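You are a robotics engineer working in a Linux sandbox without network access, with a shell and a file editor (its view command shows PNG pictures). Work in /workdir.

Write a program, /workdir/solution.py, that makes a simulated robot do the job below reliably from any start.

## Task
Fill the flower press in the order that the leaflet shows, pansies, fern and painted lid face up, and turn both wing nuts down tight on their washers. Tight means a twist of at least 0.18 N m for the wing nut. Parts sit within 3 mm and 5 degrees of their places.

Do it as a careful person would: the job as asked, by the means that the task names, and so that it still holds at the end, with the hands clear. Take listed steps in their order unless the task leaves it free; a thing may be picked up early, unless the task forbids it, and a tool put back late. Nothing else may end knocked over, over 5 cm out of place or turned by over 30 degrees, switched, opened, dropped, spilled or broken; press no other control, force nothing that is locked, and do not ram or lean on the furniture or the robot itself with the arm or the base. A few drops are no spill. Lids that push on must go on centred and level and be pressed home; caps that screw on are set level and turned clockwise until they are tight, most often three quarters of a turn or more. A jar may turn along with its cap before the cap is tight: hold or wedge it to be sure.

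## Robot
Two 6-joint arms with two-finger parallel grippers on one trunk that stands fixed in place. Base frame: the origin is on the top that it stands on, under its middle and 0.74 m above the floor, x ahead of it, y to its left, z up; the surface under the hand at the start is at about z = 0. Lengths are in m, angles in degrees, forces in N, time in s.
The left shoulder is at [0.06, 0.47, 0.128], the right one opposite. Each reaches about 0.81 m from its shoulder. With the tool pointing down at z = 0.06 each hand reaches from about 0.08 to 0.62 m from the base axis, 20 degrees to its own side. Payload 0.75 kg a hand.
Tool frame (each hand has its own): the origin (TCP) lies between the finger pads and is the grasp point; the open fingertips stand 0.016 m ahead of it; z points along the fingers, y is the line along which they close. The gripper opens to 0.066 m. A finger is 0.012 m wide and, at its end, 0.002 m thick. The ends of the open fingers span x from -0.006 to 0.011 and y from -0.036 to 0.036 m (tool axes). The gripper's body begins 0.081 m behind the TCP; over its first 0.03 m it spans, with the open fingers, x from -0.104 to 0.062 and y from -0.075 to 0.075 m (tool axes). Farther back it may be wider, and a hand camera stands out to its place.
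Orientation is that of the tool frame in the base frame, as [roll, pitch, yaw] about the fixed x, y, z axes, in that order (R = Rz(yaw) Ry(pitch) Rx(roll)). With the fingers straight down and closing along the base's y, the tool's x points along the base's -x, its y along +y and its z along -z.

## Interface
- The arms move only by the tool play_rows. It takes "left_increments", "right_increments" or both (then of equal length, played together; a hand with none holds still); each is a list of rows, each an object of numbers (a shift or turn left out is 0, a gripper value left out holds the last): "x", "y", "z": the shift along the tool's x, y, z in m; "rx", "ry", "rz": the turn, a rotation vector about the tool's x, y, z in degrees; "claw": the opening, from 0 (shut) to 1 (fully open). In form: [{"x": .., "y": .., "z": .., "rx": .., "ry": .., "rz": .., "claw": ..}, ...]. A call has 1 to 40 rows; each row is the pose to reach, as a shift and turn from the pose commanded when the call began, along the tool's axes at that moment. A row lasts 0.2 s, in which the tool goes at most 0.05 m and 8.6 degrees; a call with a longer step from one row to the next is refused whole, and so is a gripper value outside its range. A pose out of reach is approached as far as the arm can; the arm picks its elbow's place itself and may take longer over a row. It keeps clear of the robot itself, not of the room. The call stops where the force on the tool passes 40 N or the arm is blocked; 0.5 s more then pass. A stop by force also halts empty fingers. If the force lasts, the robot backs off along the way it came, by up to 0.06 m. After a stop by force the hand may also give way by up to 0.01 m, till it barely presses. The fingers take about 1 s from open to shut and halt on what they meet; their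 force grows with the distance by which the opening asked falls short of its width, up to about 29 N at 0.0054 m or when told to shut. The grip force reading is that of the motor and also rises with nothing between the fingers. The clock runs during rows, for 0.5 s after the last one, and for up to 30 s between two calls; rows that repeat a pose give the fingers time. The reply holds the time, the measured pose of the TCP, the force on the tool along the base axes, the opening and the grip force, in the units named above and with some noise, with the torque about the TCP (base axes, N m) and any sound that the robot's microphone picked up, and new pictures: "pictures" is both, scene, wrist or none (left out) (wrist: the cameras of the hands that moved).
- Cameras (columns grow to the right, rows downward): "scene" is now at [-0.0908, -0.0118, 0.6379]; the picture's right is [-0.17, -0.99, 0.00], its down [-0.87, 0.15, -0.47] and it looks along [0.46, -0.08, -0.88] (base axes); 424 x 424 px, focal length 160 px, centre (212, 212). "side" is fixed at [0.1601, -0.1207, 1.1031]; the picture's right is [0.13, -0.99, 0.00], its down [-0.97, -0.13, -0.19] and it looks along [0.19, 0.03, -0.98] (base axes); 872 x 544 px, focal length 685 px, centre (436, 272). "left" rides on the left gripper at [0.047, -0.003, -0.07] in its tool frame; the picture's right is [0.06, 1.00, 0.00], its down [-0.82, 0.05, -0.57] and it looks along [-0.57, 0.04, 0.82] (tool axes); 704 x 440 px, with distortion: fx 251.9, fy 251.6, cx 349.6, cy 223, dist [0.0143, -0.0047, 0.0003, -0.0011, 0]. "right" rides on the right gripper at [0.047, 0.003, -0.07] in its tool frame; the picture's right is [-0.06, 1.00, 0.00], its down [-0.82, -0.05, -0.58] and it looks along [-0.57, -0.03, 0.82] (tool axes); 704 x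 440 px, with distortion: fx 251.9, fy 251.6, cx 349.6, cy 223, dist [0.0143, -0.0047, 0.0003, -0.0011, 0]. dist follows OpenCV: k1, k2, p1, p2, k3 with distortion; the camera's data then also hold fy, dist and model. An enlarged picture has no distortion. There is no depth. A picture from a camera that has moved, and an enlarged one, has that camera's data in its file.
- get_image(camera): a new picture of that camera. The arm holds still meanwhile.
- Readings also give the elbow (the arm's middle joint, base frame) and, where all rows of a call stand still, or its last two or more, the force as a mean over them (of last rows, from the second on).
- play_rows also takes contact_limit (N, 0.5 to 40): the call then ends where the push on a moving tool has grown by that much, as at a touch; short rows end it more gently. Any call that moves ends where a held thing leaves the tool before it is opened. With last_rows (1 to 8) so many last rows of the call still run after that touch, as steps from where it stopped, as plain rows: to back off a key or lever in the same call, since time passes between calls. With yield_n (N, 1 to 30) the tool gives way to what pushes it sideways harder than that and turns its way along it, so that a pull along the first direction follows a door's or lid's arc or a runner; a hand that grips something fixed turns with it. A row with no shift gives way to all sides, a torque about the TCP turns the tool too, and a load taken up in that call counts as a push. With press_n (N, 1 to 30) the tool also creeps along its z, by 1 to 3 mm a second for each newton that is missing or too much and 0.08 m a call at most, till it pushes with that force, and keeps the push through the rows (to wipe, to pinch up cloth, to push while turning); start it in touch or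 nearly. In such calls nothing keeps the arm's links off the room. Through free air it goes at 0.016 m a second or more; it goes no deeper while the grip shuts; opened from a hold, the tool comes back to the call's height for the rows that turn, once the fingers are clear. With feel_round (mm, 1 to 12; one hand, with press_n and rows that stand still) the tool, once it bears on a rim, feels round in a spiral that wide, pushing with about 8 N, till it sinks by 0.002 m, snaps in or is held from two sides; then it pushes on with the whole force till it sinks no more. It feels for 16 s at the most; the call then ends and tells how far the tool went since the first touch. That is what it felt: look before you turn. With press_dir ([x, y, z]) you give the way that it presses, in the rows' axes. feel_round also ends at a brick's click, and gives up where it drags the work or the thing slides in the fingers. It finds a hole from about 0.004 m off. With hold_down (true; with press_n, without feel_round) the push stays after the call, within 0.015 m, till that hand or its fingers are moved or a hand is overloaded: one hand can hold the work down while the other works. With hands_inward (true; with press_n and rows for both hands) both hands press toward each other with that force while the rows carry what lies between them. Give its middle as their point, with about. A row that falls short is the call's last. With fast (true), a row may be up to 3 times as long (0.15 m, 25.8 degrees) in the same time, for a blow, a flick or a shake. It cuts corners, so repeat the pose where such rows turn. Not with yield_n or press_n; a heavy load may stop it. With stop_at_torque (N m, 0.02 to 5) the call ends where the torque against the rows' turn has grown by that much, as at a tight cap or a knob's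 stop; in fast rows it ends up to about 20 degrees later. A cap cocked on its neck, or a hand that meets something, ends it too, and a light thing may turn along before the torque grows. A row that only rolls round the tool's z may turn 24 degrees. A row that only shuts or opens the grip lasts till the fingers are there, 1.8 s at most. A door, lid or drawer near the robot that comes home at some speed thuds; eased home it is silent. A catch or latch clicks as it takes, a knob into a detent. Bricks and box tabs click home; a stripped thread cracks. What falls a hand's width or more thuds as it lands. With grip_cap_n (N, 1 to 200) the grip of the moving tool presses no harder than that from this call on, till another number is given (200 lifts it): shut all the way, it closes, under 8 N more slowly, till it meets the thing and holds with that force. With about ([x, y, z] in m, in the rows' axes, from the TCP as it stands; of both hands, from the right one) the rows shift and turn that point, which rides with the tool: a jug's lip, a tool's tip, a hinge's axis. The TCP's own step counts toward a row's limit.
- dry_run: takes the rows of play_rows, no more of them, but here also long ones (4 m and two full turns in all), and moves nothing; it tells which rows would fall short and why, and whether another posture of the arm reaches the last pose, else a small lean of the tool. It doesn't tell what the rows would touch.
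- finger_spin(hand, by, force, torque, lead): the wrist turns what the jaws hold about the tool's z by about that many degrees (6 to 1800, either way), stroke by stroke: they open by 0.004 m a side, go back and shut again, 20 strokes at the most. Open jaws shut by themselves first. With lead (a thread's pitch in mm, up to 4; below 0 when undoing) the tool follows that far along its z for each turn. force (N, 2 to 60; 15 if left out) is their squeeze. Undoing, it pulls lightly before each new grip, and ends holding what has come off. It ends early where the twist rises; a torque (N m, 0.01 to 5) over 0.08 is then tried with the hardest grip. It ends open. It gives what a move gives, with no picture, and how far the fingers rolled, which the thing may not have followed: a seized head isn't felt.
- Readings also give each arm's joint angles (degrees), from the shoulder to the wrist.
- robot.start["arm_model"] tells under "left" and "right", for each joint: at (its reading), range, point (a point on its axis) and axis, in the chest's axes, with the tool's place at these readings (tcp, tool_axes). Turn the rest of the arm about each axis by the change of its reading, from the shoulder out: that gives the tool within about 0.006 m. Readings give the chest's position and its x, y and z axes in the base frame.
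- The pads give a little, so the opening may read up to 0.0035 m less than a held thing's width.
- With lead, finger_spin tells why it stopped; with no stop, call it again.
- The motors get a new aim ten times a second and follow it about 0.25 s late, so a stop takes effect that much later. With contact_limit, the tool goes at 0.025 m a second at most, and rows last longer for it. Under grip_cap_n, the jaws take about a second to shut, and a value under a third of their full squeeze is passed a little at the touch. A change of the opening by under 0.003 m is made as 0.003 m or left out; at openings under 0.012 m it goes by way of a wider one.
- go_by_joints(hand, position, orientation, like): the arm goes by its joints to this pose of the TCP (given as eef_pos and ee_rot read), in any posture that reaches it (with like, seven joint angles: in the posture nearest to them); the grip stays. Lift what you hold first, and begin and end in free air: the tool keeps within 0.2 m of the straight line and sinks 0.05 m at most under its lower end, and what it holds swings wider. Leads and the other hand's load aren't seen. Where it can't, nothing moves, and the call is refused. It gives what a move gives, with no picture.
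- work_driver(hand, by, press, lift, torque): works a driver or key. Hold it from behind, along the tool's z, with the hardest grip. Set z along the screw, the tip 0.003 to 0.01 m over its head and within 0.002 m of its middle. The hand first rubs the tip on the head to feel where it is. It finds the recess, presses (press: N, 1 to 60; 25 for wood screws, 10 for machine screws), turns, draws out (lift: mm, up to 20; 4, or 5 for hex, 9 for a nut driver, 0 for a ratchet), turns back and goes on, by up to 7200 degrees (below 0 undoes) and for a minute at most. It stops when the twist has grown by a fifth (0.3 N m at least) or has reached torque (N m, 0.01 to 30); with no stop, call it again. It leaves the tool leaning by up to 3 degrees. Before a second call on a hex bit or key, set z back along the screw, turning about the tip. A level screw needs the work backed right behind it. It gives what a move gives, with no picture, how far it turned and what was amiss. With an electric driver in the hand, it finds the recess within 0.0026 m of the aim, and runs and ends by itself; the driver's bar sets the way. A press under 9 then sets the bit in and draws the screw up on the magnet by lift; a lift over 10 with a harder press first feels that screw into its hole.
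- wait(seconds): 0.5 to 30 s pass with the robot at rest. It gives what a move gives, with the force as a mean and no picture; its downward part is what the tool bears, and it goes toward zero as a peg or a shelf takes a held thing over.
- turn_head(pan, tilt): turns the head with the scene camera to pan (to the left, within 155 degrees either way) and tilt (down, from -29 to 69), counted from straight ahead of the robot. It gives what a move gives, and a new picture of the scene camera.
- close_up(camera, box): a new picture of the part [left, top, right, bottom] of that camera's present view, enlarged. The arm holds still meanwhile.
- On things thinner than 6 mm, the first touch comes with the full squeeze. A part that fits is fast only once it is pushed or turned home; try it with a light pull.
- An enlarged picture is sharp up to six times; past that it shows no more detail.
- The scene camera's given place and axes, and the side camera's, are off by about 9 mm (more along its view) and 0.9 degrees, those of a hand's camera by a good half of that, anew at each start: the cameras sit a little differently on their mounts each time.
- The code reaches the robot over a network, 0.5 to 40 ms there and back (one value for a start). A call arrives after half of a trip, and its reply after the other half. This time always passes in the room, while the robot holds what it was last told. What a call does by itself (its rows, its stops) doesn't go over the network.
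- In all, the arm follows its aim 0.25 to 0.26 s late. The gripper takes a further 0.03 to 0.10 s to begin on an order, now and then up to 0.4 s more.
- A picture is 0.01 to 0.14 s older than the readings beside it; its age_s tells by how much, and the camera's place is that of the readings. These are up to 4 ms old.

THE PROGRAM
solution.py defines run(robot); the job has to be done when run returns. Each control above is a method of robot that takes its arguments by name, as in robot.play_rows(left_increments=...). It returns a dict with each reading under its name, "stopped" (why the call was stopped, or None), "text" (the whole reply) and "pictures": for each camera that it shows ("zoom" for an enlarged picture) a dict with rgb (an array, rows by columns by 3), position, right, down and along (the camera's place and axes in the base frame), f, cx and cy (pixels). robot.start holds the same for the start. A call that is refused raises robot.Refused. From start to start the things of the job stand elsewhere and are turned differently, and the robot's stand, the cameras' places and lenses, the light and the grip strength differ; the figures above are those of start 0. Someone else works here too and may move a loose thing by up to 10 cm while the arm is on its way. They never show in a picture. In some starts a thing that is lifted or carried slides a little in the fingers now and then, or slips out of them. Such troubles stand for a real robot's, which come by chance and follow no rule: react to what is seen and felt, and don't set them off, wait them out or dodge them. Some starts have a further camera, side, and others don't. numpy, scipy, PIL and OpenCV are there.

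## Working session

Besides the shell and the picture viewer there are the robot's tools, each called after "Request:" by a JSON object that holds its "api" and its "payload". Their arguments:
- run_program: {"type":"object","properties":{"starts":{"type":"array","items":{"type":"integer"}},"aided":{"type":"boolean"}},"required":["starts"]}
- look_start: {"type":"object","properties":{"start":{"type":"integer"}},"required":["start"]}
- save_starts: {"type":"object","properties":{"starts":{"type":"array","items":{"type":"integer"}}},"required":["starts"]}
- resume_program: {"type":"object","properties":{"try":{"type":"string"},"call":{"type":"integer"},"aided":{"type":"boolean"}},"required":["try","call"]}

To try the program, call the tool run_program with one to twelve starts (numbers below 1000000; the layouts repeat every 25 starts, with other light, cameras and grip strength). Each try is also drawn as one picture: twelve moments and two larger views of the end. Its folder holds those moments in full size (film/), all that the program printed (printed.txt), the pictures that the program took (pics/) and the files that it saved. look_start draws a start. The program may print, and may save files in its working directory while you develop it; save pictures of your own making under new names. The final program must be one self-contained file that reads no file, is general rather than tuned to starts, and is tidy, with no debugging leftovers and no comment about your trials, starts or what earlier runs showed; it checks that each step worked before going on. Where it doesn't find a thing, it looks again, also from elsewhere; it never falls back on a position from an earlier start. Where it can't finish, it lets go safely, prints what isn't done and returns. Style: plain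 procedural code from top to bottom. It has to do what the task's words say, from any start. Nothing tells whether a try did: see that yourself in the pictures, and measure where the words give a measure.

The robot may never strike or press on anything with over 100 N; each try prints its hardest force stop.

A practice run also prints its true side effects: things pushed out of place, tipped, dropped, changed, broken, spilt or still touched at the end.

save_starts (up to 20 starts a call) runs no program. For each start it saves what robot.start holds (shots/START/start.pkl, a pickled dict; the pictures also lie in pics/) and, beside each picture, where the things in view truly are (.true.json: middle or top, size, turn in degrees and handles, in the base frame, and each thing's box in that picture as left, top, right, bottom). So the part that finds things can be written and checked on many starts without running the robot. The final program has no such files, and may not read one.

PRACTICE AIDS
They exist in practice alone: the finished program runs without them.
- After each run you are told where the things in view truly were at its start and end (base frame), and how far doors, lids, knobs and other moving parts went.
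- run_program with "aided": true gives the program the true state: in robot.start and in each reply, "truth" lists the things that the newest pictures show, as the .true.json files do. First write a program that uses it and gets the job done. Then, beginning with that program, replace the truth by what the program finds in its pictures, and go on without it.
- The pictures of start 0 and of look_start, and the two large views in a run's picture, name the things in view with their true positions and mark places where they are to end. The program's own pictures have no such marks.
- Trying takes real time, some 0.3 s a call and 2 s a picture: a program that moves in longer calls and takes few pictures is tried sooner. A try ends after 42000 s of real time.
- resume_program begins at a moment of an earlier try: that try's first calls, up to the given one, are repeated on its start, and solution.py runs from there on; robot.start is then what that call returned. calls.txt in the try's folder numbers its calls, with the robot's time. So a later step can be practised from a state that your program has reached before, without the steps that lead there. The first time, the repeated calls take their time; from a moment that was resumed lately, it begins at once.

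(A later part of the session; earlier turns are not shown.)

View /workdir/pics/a1.png

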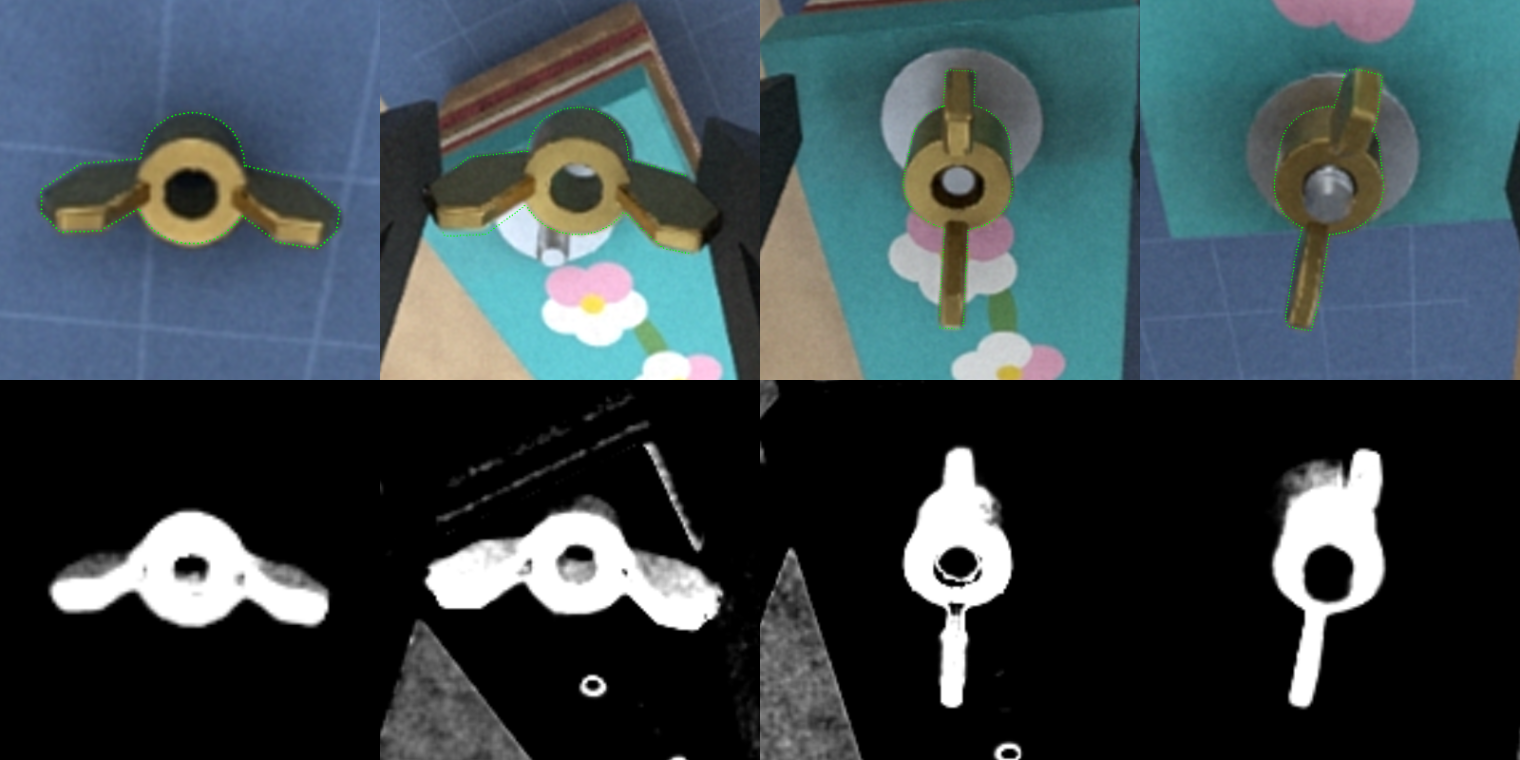

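```bash
cd /workdir && ls && wc -l src/*.py dev/*.py && cat src/p1_core.py
```

```text
__pycache__
dev
pics
runs
shots
solution.py
src
start0
   555 src/p1_core.py
   325 src/p2_vision.py
   261 src/p3_hands.py
   119 src/p4_task.py
     9 dev/build.py
    72 dev/debug.py
    37 dev/e1.py
     9 dev/e10.py
    14 dev/e11.py
    43 dev/e2.py
    18 dev/e3.py
    44 dev/e4.py
    17 dev/e5.py
    51 dev/e6.py
     7 dev/e7.py
    19 dev/e8.py
    26 dev/e9.py
    89 dev/grid.py
    20 dev/kin.py
    16 dev/lagv.py
    23 dev/leaf.py
    37 dev/lib0.py
    14 dev/mont.py
    13 dev/ns.py
    43 dev/off.py
     8 dev/pv.py
    17 dev/summ.py
    10 dev/t1.py
    11 dev/t10.py
    17 dev/t11.py
    11 dev/t12.py
    31 dev/t13.py
    12 dev/t14.py
    15 dev/t15.py
    13 dev/t16.py
    20 dev/t17.py
    17 dev/t18.py
     9 dev/t19.py
    20 dev/t2.py
    10 dev/t20.py
    15 dev/t21.py
    19 dev/t3.py
    14 dev/t4.py
    23 dev/t5.py
    16 dev/t6.py
    34 dev/t7.py
    44 dev/t8.py
    33 dev/t9.py
    22 dev/v0.py
  2322 total
"""Fill the flower press in the leaflet's order and turn both wing nuts tight.

Everything is measured in the frame of the project board (x away from the robot, y to the left, z up).
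The grid printed on the board tells where a hand camera truly is, and that keeps each arm calibrated.
"""
import cv2
import numpy as np
from scipy import ndimage
from scipy.optimize import least_squares
from scipy.spatial.transform import Rotation

RAD = np.pi / 180
UP = np.array([0.0, 0.0, 1.0])

# The board: height of its top, half size, and the spacing and origin of its grid.
MAT = 0.013
BOARD = np.array([0.19, 0.44])
GRID = 0.0254
GRID_ORIGIN = np.array([-0.160, 0.420])

# The hand: full opening, and the corners of the open fingertips in the tool frame.
OPENING = 0.066
TIP = 0.016
TIP_CORNERS = np.array([[0.0082, -0.033, TIP], [-0.0018, -0.033, TIP], [0.0082, 0.033, TIP], [-0.0018, 0.033, TIP]])

# How far each joint rests behind its command after moving down or up its range; learnt further at work.
FRICTION_LAG = np.array([[-0.15, -2.0, -0.7, -0.12, -0.18, -0.12], [0.15, -0.1, 0.1, 0.12, 0.12, 0.15]]) * RAD
LAG_RANGE = np.array([0.25, 1.0, 0.7, 0.3, 0.3, 0.25]) * RAD

# Spread of an arm's unknown errors: joint zeros, wrist sag, place of its foot, place and turn of its camera.
ERROR_SPREAD = np.r_[0.03, 0.01, 0.01, 0.04, 0.04, 0.04, 0.01, 0.01, 0.02, 0.02, 0.002, [0.006] * 3, [0.008] * 3]


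class Setback(Exception):
    """A step did not work out; the message says what was seen or felt."""


# ---------------------------------------------------------------- geometry

def rot_y(a):
    return np.array([[np.cos(a), 0, np.sin(a)], [0, 1, 0], [-np.sin(a), 0, np.cos(a)]])


def rot_z(a):
    return np.array([[np.cos(a), -np.sin(a), 0], [np.sin(a), np.cos(a), 0], [0, 0, 1]])


def turn(vector):
    return cv2.Rodrigues(np.array(vector, float))[0]


def turn_vector(R):
    return Rotation.from_matrix(R).as_rotvec()


def wrap(value, period=2 * np.pi):
    return (value + period / 2) % period - period / 2


def norm(v):
    return np.linalg.norm(v, axis=-1)


def heading(v):
    return np.arctan2(v[1], v[0])


def tilt_of(R):
    return np.arccos(np.clip(R[2, 2], -1, 1))


def tool_down(yaw, lean=0.0):
    """Tool axes with the camera looking toward yaw and the fingers leaning that way by lean."""
    return rot_z(yaw) @ rot_y(np.pi - lean)


def jacobian(function, x, step=1e-5):
    y = function(x)
    return y, np.column_stack([(function(x + step * e) - y) / step for e in np.eye(len(x))])


# ---------------------------------------------------------------- arm model

def make_arm(start, name):
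    model = start["arm_model"][name]
    used = [0, 1, 3, 4, 5, 6]
    shoulder, elbow, wrist = (np.array(model["point"][j]) for j in (1, 3, 5))
    upper = elbow - shoulder
    side = np.sign(shoulder[1])
    outward = rot_z(-side * model["at"][0] * RAD)[:, 0]
    arm = dict(name=name, side=side, shoulder=shoulder + start["chest position"],
               lengths=(norm(upper), norm(wrist - elbow), norm(model["tcp"] - wrist)),
               crook=np.arctan2(upper @ outward, upper[2]) - model["at"][1] * RAD,
               limits=np.array(model["range"])[used] * RAD, lag=FRICTION_LAG.copy(),
               errors=np.zeros(len(ERROR_SPREAD)), spread=np.diag(ERROR_SPREAD ** 2), held=None)
    p, R = read_pose(start, name)
    view = make_view(start["pictures"][name])
    arm["mount"] = (R.T @ (view["p"] - p), R.T @ view["R"])
    arm["q"] = inverse(arm, p, R)
    arm["aim"] = arm["q"].copy()
    return arm


def read_pose(reply, name):
    R = Rotation.from_euler("xyz", reply[name + "_ee_rot"], degrees=True).as_matrix()
    return np.array(reply[name + "_eef_pos"], float), R


def forward(arm, q):
    """The pose that the robot reads for joint angles q, in its own frame."""
    upper, fore, hand = arm["lengths"]
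    forearm = rot_z(q[0]) @ rot_y(q[1] + q[2])
    R = forearm @ rot_z(q[3]) @ rot_y(q[4]) @ rot_z(q[5])
    elbow = arm["shoulder"] + upper * (rot_z(q[0]) @ rot_y(q[1] + arm["crook"]))[:, 2]
    return elbow + fore * forearm[:, 2] + hand * R[:, 2], R


def inverse(arm, p, R):
    upper, fore, hand = arm["lengths"]
    d = p - hand * R[:, 2] - arm["shoulder"]
    bend = np.arccos(np.clip((d @ d - upper ** 2 - fore ** 2) / (2 * upper * fore), -1, 1))
    lift = np.arctan2(norm(d[:2]), d[2]) - np.arctan2(fore * np.sin(bend), upper + fore * np.cos(bend))
    W = (rot_z(heading(d)) @ rot_y(lift + bend)).T @ R
    return np.array([heading(d), lift - arm["crook"], bend + arm["crook"],
                     heading(W[:, 2]), tilt_of(W), np.arctan2(W[2, 1], -W[2, 0])])


def joint_errors(q, errors):
    forearm = rot_y(q[1] + q[2]) @ rot_z(q[3])
    moment = np.cross((forearm @ rot_y(q[4]))[:, 2], -UP)
    return errors[:6] + [0, 0, 0, errors[6] * moment @ forearm[:, 2], errors[7] * moment @ forearm[:, 1], 0]


def hand_pose(w, arm, q=None, errors=None):
    """Where the tool truly is, on the board."""
    q = arm["q"] if q is None else q
    errors = arm["errors"] if errors is None else errors
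    p, R = forward(arm, q + joint_errors(q, errors))
    origin, axes = w["board"]
    return axes.T @ (p + errors[8:11] - origin), axes.T @ R


def camera_mount(arm, errors):
    return arm["mount"][0] + errors[11:14], turn(errors[14:17]) @ arm["mount"][1]


def camera_pose(w, arm, q, errors):
    p, R = hand_pose(w, arm, q, errors)
    place, axes = camera_mount(arm, errors)
    return p + R @ place, R @ axes


def joints_for(w, arm, p, R):
    """The joint readings at which the tool truly has this pose on the board."""
    origin, axes = w["board"]
    q = inverse(arm, origin + axes @ p - arm["errors"][8:11], axes @ R)
    return q - joint_errors(q, arm["errors"])


def ease(w, arm, p, R):
    """The angle that is left to the nearest joint limit, stretched elbow or straight wrist."""
    q = joints_for(w, arm, p, R)
    room = np.minimum(q - arm["limits"][:, 0], arm["limits"][:, 1] - q).min() - 4 * RAD
    return min(room, q[2] - arm["crook"] - 16 * RAD, q[4] - 15 * RAD)


def learn(arm, misfit, noise):
    """One Kalman step on the arm's errors, for a misfit that should be zero."""
    y, J = jacobian(misfit, arm["errors"])
    gain = arm["spread"] @ J.T @ np.linalg.inv(J @ arm["spread"] @ J.T + noise)
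    arm["errors"] = arm["errors"] - gain @ y
    arm["spread"] = arm["spread"] - gain @ J @ arm["spread"]


# ---------------------------------------------------------------- moving

def take_readings(w, reply):
    for arm in w["arms"]:
        arm["q"] = inverse(arm, *read_pose(reply, arm["name"]))
        arm["joints"] = reply[arm["name"] + "_joint angles"]
        arm["gap"] = reply[arm["name"] + "_finger_gap"]
        arm["torque"] = np.array(reply[arm["name"] + "_ft_torque"])
    return reply


def play(w, arm, poses, claws=None, **options):
    """Send the tool through poses given in the robot's frame."""
    p0, R0 = forward(arm, arm["aim"])
    rows = []
    for i, (p, R) in enumerate(poses):
        values = np.r_[R0.T @ (p - p0), turn_vector(R0.T @ R) / RAD]
        rows.append(dict(zip(("x", "y", "z", "rx", "ry", "rz"), np.round(values, 6).tolist())))
        if claws is not None:
            rows[-1]["claw"] = float(np.clip(claws[i] / OPENING, 0, 1))
    reply = take_readings(w, w["robot"].play_rows(**{arm["name"] + "_increments": rows}, **options))
    arm["aim"] = arm["q"].copy() if reply["stopped"] else inverse(arm, *poses[-1])
    return reply


def drive(w, arm, aim, speed=0.15, rest=0):
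    """Move the command along a straight line to the joint angles aim, then rest some rows."""
    start = arm["aim"]
    (p0, R0), (p1, _) = forward(arm, start), forward(arm, aim)
    parts = [R0] + [forward(arm, start + (aim - start) * s)[1] for s in (0.25, 0.5, 0.75, 1)]
    angle = 4 * max(norm(turn_vector(a.T @ b)) for a, b in zip(parts, parts[1:]))
    count = int(np.ceil(1.4 * max(norm(p1 - p0) / (0.2 * speed), angle / (8 * RAD), 0.1)))
    t = np.arange(1, count + 1) / count
    shares = np.r_[t - 0.4 * np.sin(2 * np.pi * t) / (2 * np.pi), np.ones(rest)]
    poses = [(p0 + (p1 - p0) * s, forward(arm, start + (aim - start) * s)[1]) for s in shares]
    size = 40 if angle < 160 * RAD else 20
    for i in range(0, len(poses), size):
        reply = play(w, arm, poses[i:i + size])
        if reply["stopped"]:
            raise Setback(f"the {arm['name']} arm was stopped: {reply['stopped']}")
        if arm["held"] and arm["gap"] < arm["held"]["gap"] - 0.004:
            raise Setback(f"the {arm['held']['kind']} is no longer between the fingers")


def step_joints(w, arm, goal, speed=0.15, rest=4, free=True):
    """Command the joints past goal by their friction lag; in free air, learn that lag."""
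    need = goal - arm["q"]
    moving = abs(need) > 0.03 * RAD
    way = ((need > 0).astype(int), np.arange(6))
    drive(w, arm, np.where(moving, goal + arm["lag"][way], arm["aim"]), speed, rest)
    if free and rest >= 3:
        seen = np.clip(arm["aim"] - arm["q"], FRICTION_LAG[way] - LAG_RANGE, FRICTION_LAG[way] + LAG_RANGE)
        arm["lag"][way] += moving * 0.4 * (seen - arm["lag"][way])


def move(w, arm, p, R, speed=0.15, rest=0, free=True):
    if ease(w, arm, p, R) < -8 * RAD:
        raise Setback(f"the {arm['name']} arm does not reach {np.round(p, 3)}")
    step_joints(w, arm, joints_for(w, arm, p, R), speed, rest, free)


def settle(w, arm, p, R, within=0.0006, speed=0.1, tries=6, lever=0.03):
    """Move to a pose and correct until points within lever of the fingertips are that close to theirs."""
    p = np.asarray(p, float)

    def misses(q):
        now, axes = hand_pose(w, arm, q)
        return np.r_[now + TIP * axes[:, 2] - p - TIP * R[:, 2], turn_vector(axes @ R.T)]

    for _ in range(tries):
        miss, J = jacobian(misses, arm["q"])
        level = abs(miss[2]) < 0.0015 and norm(miss[3:5]) < 1.2 * RAD
        if level and np.hypot(norm(miss[:2]), lever * miss[5]) < within:
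            return True
        by_wrist = np.r_[0, 0, 0, -np.linalg.lstsq(J[[0, 1, 5], 3:], miss[[0, 1, 5]], rcond=None)[0]]
        if level and norm((miss + J @ by_wrist)[3:5]) < 0.9 * RAD:
            step_joints(w, arm, arm["q"] + by_wrist, rest=3)
        else:
            move(w, arm, p, R, speed, rest=4)
    return norm(misses(arm["q"])[:2]) < within


def set_fingers(w, arm, gap, force=200):
    here = forward(arm, arm["aim"])
    play(w, arm, [here] * (9 if force < 8 else 3), [gap] * 9, grip_cap_n=force)


def fix_command(w, arm):
    """Rows count from the commanded pose, which is not read out: in free air, set it to a known one."""
    p, R = forward(arm, arm["aim"])
    angles = Rotation.from_matrix(R).as_euler("xyz", degrees=True)
    try:
        take_readings(w, w["robot"].go_by_joints(hand=arm["name"], position=p.tolist(), orientation=angles.tolist(), like=arm["joints"]))
    except w["robot"].Refused:
        pass


def park(w, arm):
    """Raise the arm out of the head camera's view, above its own end of the board."""
    p, R = forward(arm, arm["aim"])
    spot = arm["shoulder"] + [0.18, 0, 0.2]
    if norm(p - spot) > 0.03:
        if p[2] < 0.14:
            rise(w, arm, 0.15)
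        drive(w, arm, inverse(arm, spot, tool_down(0)), speed=0.22)
        fix_command(w, arm)


def rise(w, arm, height):
    """Go up to a height, drawing in toward the shoulder where the arm is too short."""
    p, R = hand_pose(w, arm)
    if p[2] < height - 0.004:
        goal = np.r_[p[:2], height]
        inward = w["board"][1].T @ -rot_z(arm["q"][0])[:, 0]
        while joints_for(w, arm, goal, R)[2] < arm["crook"] + 14 * RAD:
            goal = goal + 0.002 * inward
        step_joints(w, arm, joints_for(w, arm, goal, R), 0.1, rest=0)


# ---------------------------------------------------------------- cameras

def make_view(picture):
    focal = np.array([picture["f"], picture.get("fy", picture["f"])], float)
    centre = np.array([picture["cx"], picture["cy"]], float)
    rgb = np.ascontiguousarray(picture["rgb"], np.uint8)
    if "dist" in picture:
        K = np.array([[focal[0], 0, centre[0]], [0, focal[1], centre[1]], [0, 0, 1]])
        maps = cv2.initUndistortRectifyMap(K, np.array(picture["dist"], float), None, K, rgb.shape[1::-1], cv2.CV_32FC1)
        rgb = cv2.remap(rgb, *maps, cv2.INTER_CUBIC, borderMode=cv2.BORDER_REPLICATE)
    axes = Rotation.from_matrix(np.column_stack([picture["right"], picture["down"], picture["along"]])).as_matrix()
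    return dict(rgb=rgb, focal=focal, centre=centre, p=np.array(picture["position"], float), R=axes)


def project(view, points):
    d = (points - view["p"]) @ view["R"]
    return d[..., :2] / np.maximum(d[..., 2:], 1e-3) * view["focal"] + view["centre"]


def sight_lines(view, pixels):
    d = (pixels - view["centre"]) / view["focal"]
    return np.concatenate([d, np.ones_like(d[..., :1])], -1) @ view["R"].T


def on_level(view, pixels, z):
    d = sight_lines(view, pixels)
    return view["p"] + d * (z - view["p"][2]) / d[..., 2:]


def tones(rgb, blur=1.0):
    """Blueness, greenness and lightness of each pixel, as logarithms."""
    log = np.log(cv2.GaussianBlur(rgb.astype(np.float32), (0, 0), blur) + 4)
    return log[..., 2] - log[..., 0], log[..., 1] - (log[..., 0] + log[..., 2]) / 2, log.mean(-1)


def mat_pixels(rgb):
    blue, green, light = tones(rgb)
    rough = (blue > 0.15) & (blue < 0.9) & (abs(green) < 0.12) & (light > 4.0)
    if rough.sum() < 500:
        return rough & False
    b, g, l = (np.median(t[rough]) for t in (blue, green, light))
    return (abs(blue - b) < 0.4 * b + 0.02) & (abs(green - g) < 0.05) & (light > l - 0.55) & (light < l + 0.45)


def shrink(mask, by):
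    return cv2.erode(mask.astype(np.uint8), np.ones((2 * by + 1,) * 2, np.uint8), borderValue=0) > 0


def grow(mask, by):
    return cv2.dilate(mask.astype(np.uint8), cv2.getStructuringElement(cv2.MORPH_ELLIPSE, (2 * by + 1,) * 2)) > 0


def biggest_outline(mask):
    outlines = cv2.findContours(mask.astype(np.uint8), cv2.RETR_EXTERNAL, cv2.CHAIN_APPROX_NONE)[0]
    if not outlines:
        raise Setback("the picture does not show what was looked for")
    return max(outlines, key=cv2.contourArea)[:, 0]


def grid_points(view):
    """Points on the board's thin light lines, with the direction across each line."""
    mat = shrink(mat_pixels(view["rgb"]), 4)
    if mat.sum() < 500:
        return np.zeros((0, 2)), np.zeros((0, 2))
    gy, gx = np.gradient(cv2.GaussianBlur(view["rgb"].astype(np.float32).mean(-1), (0, 0), 1.3))
    (gxy, gxx), gyy = np.gradient(gx), np.gradient(gy, axis=0)
    weight = (np.maximum(np.hypot((gxx - gyy) / 2, gxy) - (gxx + gyy) / 2, 0) * mat) ** 2
    angle = np.arctan2(cv2.GaussianBlur(-2 * gxy * weight, (0, 0), 3), cv2.GaussianBlur((gyy - gxx) * weight, (0, 0), 3)) / 2
    nx, ny = np.cos(angle), np.sin(angle)
    crest = -(gxx * nx * nx + 2 * gxy * nx * ny + gyy * ny * ny)
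    offset = (gx * nx + gy * ny) / np.maximum(crest, 1e-6)
    found = mat & (abs(offset) < 0.6) & (crest > max(3 * np.median(abs(gxx + gyy)[mat]), 0.15))
    across = np.stack([nx[found], ny[found]], -1)
    pixels = np.argwhere(found)[:, ::-1] + across * offset[found][:, None]
    d = sight_lines(view, pixels)
    steep = d[:, 2] < -0.4 * norm(d)
    return pixels[steep], across[steep]


def grid_coordinates(view, pixels, across):
    """For each line point: the board axis that it marks, its place on it, metres a pixel, and if it lines up."""
    d, R = sight_lines(view, pixels), view["R"]
    slope = (MAT - view["p"][2]) * (R[:2, :2] - d[:, :2, None] / d[:, 2, None, None] * R[2, :2])
    slope = slope / d[:, 2, None, None] / view["focal"][0]
    match = abs(np.einsum("nij,nj->ni", slope, across)) / norm(slope)
    pick = (np.arange(len(d)), match.argmax(1))
    return pick[1], on_level(view, pixels, MAT)[pick], norm(slope)[pick], match[pick] > 0.96


def level_by_lines(view, pixels, across, spread):
    """The camera's axes from the directions of the longer pieces of line."""
    axis, _, _, good = grid_coordinates(view, pixels, across)
    normals, along, weights = [], [], []
    for a in (0, 1):
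        some = pixels[good & (axis == a)]
        columns, rows = np.round(some).astype(int).T
        drawn = np.zeros(view["rgb"].shape[:2], bool)
        drawn[rows, columns] = True
        piece = ndimage.label(grow(drawn, 2))[0][rows, columns]
        for k in np.flatnonzero(np.bincount(piece, minlength=1) >= 14):
            points = some[piece == k]
            _, size, ways = np.linalg.svd(points - points.mean(0), full_matrices=False)
            if size[1] < 0.5 * np.sqrt(len(points)):
                normal = np.cross(*sight_lines(view, points.mean(0) + np.outer([0, 1], ways[0])))
                normals.append(normal / norm(normal))
                along.append(np.eye(3)[1 - a])
                weights.append(1 / ((0.6 / size[0]) ** 2 + 0.004 ** 2))
    change = np.zeros(3)
    for scale in (0.1, 0.06, 0.04, 0.03, 0.02, 0.015, 0.01) if len(normals) > 3 else ():
        turned = np.array(normals) @ turn(change).T
        miss, J = (turned * along).sum(1), np.cross(turned, along)
        weight = np.array(weights) / (1 + (miss / scale) ** 2) ** 2
        change -= np.linalg.solve(J.T * weight @ J + np.eye(3) / spread ** 2, J.T @ (miss * weight) + change / spread ** 2)
    return turn(change) @ view["R"]


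def place_by_grid(view, rough):
    """The view with its camera's true pose and that pose's covariance, or None where too little grid shows."""
    pixels, across = grid_points(view)
    if len(pixels) < 200:
        return None
    fit = dict(view)
    if rough:
        fit["R"] = level_by_lines(view, pixels, across, 0.04)
        axis, place, size, good = grid_coordinates(fit, pixels, across)
        height = view["p"][2] - MAT
        heights = height + np.arange(-0.02, 0.02, 0.0005)
        beats = np.exp(2j * np.pi * np.outer(heights / height, place - view["p"][axis]) / GRID) * good / (1 + (size / 0.0008) ** 2)
        sums = np.array([beats[:, axis == a].sum(1) for a in (0, 1)])
        best = abs(sums).sum(0).argmax()
        shift = wrap(GRID_ORIGIN - np.angle(sums[:, best]) * GRID / (2 * np.pi) - view["p"][:2], GRID)
        fit["p"] = np.r_[view["p"][:2] + shift, MAT + heights[best]]
    pull = np.diag([1 / 0.001 ** 2] * 3 + [1 / 0.005 ** 2] * 3) * (0.01 if rough else 2)
    for scale in (6, 4, 3, 2, 1.5, 1, 1, 1):
        axis, place, size, good = grid_coordinates(fit, pixels, across)
        d = sight_lines(fit, pixels)
        blur = np.hypot(size, 0.0004)
        miss = wrap(place - GRID_ORIGIN[axis], GRID) / blur
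        slide = np.eye(3)[axis] - np.outer(d[np.arange(len(d)), axis] / d[:, 2], UP)
        J = np.c_[slide, np.cross(d, slide) * (MAT - fit["p"][2]) / d[:, 2:]] / blur[:, None]
        good &= size < GRID / 8
        weight = good / (1 + (miss / scale) ** 2) ** 2
        info = J.T * weight @ J + pull
        moved = np.r_[fit["p"] - view["p"], turn_vector(fit["R"] @ view["R"].T)]
        change = -np.linalg.solve(info, J.T @ (miss * weight) + pull @ moved)
        fit["p"], fit["R"] = fit["p"] + change[:3], turn(change[3:]) @ fit["R"]
    on_line = good & (abs(miss) < 1)
    if on_line.sum() < max(150, 0.85 * good.sum()):
        return None
    return dict(fit, spread=10 * np.linalg.inv(info))


def learn_from_view(w, arm, q, view):
    def misfit(errors):
        p, R = camera_pose(w, arm, q, errors)
        return np.r_[p - view["p"], turn_vector(R @ view["R"].T)]

    arm["spread"][:6, :6] += np.diag([0.0003] * 3 + [0.001] * 3) ** 2
    learn(arm, misfit, view["spread"] + np.diag([0.0001] * 3 + [0.0007] * 3) ** 2)


def hand_picture(w, arm):
    view = make_view(w["robot"].get_image(camera=arm["name"])["pictures"][arm["name"]])
    view["p"], view["R"] = camera_pose(w, arm, arm["q"], arm["errors"])
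    return view


def look(w, arm):
    """A picture from the hand, with the camera's pose on the board."""
    take_readings(w, w["robot"].wait(seconds=0.5))
    view = hand_picture(w, arm)
    placed = place_by_grid(view, False) or place_by_grid(view, True)
    if placed and norm(placed["p"] - view["p"]) < 0.008:
        learn_from_view(w, arm, arm["q"], placed)
        view["p"], view["R"] = camera_pose(w, arm, arm["q"], arm["errors"])
    return view


def calibrate_hand(w, arm):
    """Learn the arm's errors from its fingertips and from the grid, as seen in several postures."""
    side, shots = arm["side"], []
    for x, y, z, yaw, lean in ((-0.17, 0.30, 0.19, 0, 0), (-0.09, 0.27, 0.15, 100, 0), (-0.10, 0.20, 0.15, 30, 25),
                               (-0.14, 0.24, 0.15, 170, 0), (-0.10, 0.20, 0.15, -20, 0)):
        move(w, arm, np.array([x, side * y, z]), tool_down(-side * yaw * RAD, lean * RAD), speed=0.2, rest=6)
        shots.append((arm["q"], hand_picture(w, arm)))

    # The fingers are what stays dark in all of the pictures.
    grey = np.sort([view["rgb"].max(-1) for _, view in shots], axis=0)[-2].astype(np.float32)
    grey = cv2.resize(cv2.GaussianBlur(grey, (0, 0), 0.5), None, fx=4, fy=4, interpolation=cv2.INTER_CUBIC)
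    middle, low = 4 * (shots[0][1]["centre"] + [0, 60]).astype(int)
    dark = grey < (np.median(grey[:low // 2]) + np.percentile(grey[low:], 25)) / 2
    corners = []
    for inward, left in ((1, 0), (-1, middle)):
        outline = (biggest_outline(dark[:low, left:left + middle]) + [left, 0] + 0.5) / 4 - 0.5
        corners += [outline[(outline @ way).argmax()] for way in ([inward * 0.85, -0.55], [inward, 0.12])]

    def corner_misfit(errors):
        place, axes = camera_mount(arm, errors)
        return (project(dict(shots[0][1], p=place, R=axes), TIP_CORNERS) - corners).ravel()

    for blur in (6, 1):
        learn(arm, corner_misfit, blur ** 2 * np.diag([0.5, 1, 0.5, 2.5] * 2) ** 2)

    # The board's corner in the first picture tells which line of the grid is which.
    used = 0
    for q, view in shots:
        view["p"], view["R"] = camera_pose(w, arm, q, arm["errors"])
        placed = place_by_grid(view, True)
        if placed and not used:
            rim = on_level(placed, biggest_outline(shrink(grow(shrink(mat_pixels(view["rgb"]), 2), 4), 1)), MAT)
            corner = np.array([np.percentile(rim[:, 0], 1), side * np.percentile(side * rim[:, 1], 99)])
            placed["p"][:2] += GRID * np.round((BOARD * [-1, side] - corner) / GRID)
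        if placed:
            learn_from_view(w, arm, q, dict(placed, spread=placed["spread"] * 100))
            learn_from_view(w, arm, q, placed)
            used += 1
        elif not used:
            break
    if used < 3:
        raise Setback(f"the {arm['name']} hand's camera does not show the board's grid")


def head_picture(w, corners):
    """An enlarged picture from the head that takes in these points of the board."""
    pixels = project(w["head"], corners)
    middle, half = (pixels.min(0) + pixels.max(0)) / 2, np.ptp(pixels, axis=0).max() / 2 + 2
    size = np.array(w["head"]["rgb"].shape[1::-1])
    half = min(half, size.min() / 2)
    middle = np.clip(middle, half, size - half)
    reply = w["robot"].close_up(camera="scene", box=np.round(np.r_[middle - half, middle + half]).astype(int).tolist())
    return dict(make_view(reply["pictures"]["zoom"]), p=w["head"]["p"], R=w["head"]["R"])


def find_board(w):
    """Find the board by its outline, and from then on place the head camera relative to it."""
    w["head"] = make_view(take_readings(w, w["robot"].turn_head(pan=-8, tilt=55))["pictures"]["scene"])
    rim = on_level(w["head"], biggest_outline(grow(shrink(mat_pixels(w["head"]["rgb"]), 1), 3)), MAT)
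    middle = (rim.min(0) + rim.max(0)) / 2
    view = head_picture(w, middle + np.array([[x, y, 0] for x in (-0.24, 0.26) for y in (-0.52, 0.52)]))
    mat = mat_pixels(view["rgb"])
    near = abs(on_level(view, np.indices(mat.shape)[::-1].transpose(1, 2, 0), MAT) - middle)[..., :2] < BOARD + 0.07
    whole = np.zeros(mat.shape, np.uint8)
    cv2.fillPoly(whole, [biggest_outline(grow(shrink(mat & near.all(-1), 1), 8))], 1)
    cv2.fillPoly(whole, [cv2.convexHull(np.argwhere(grow(shrink(mat, 1), 2) & (whole > 0))[:, ::-1])], 2)
    outline = biggest_outline(whole == 2).astype(float)
    (x, y), _, angle = cv2.minAreaRect(on_level(view, outline, MAT)[:, :2].astype(np.float32))
    origin, axes = np.array([x, y, 0]), rot_z(wrap(angle, 90) * RAD)

    def placed(change):
        return dict(view, p=axes.T @ (view["p"] - origin) + change[:3], R=turn(change[3:]) @ axes.T @ view["R"])

    def misfit(change):
        beyond = (abs(on_level(placed(change), outline, MAT)[:, :2]) - BOARD).max(1)
        return np.r_[beyond / 0.002, change / 0.02]

    fit = least_squares(misfit, np.zeros(6), loss="cauchy", x_scale=0.01)
    if np.mean(abs(fit.fun) < 2) < 0.7:
        raise Setback("the head camera does not show the project board")
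    w["board"] = (origin, axes)
    w["head"].update(p=placed(fit.x)["p"], R=placed(fit.x)["R"])
```

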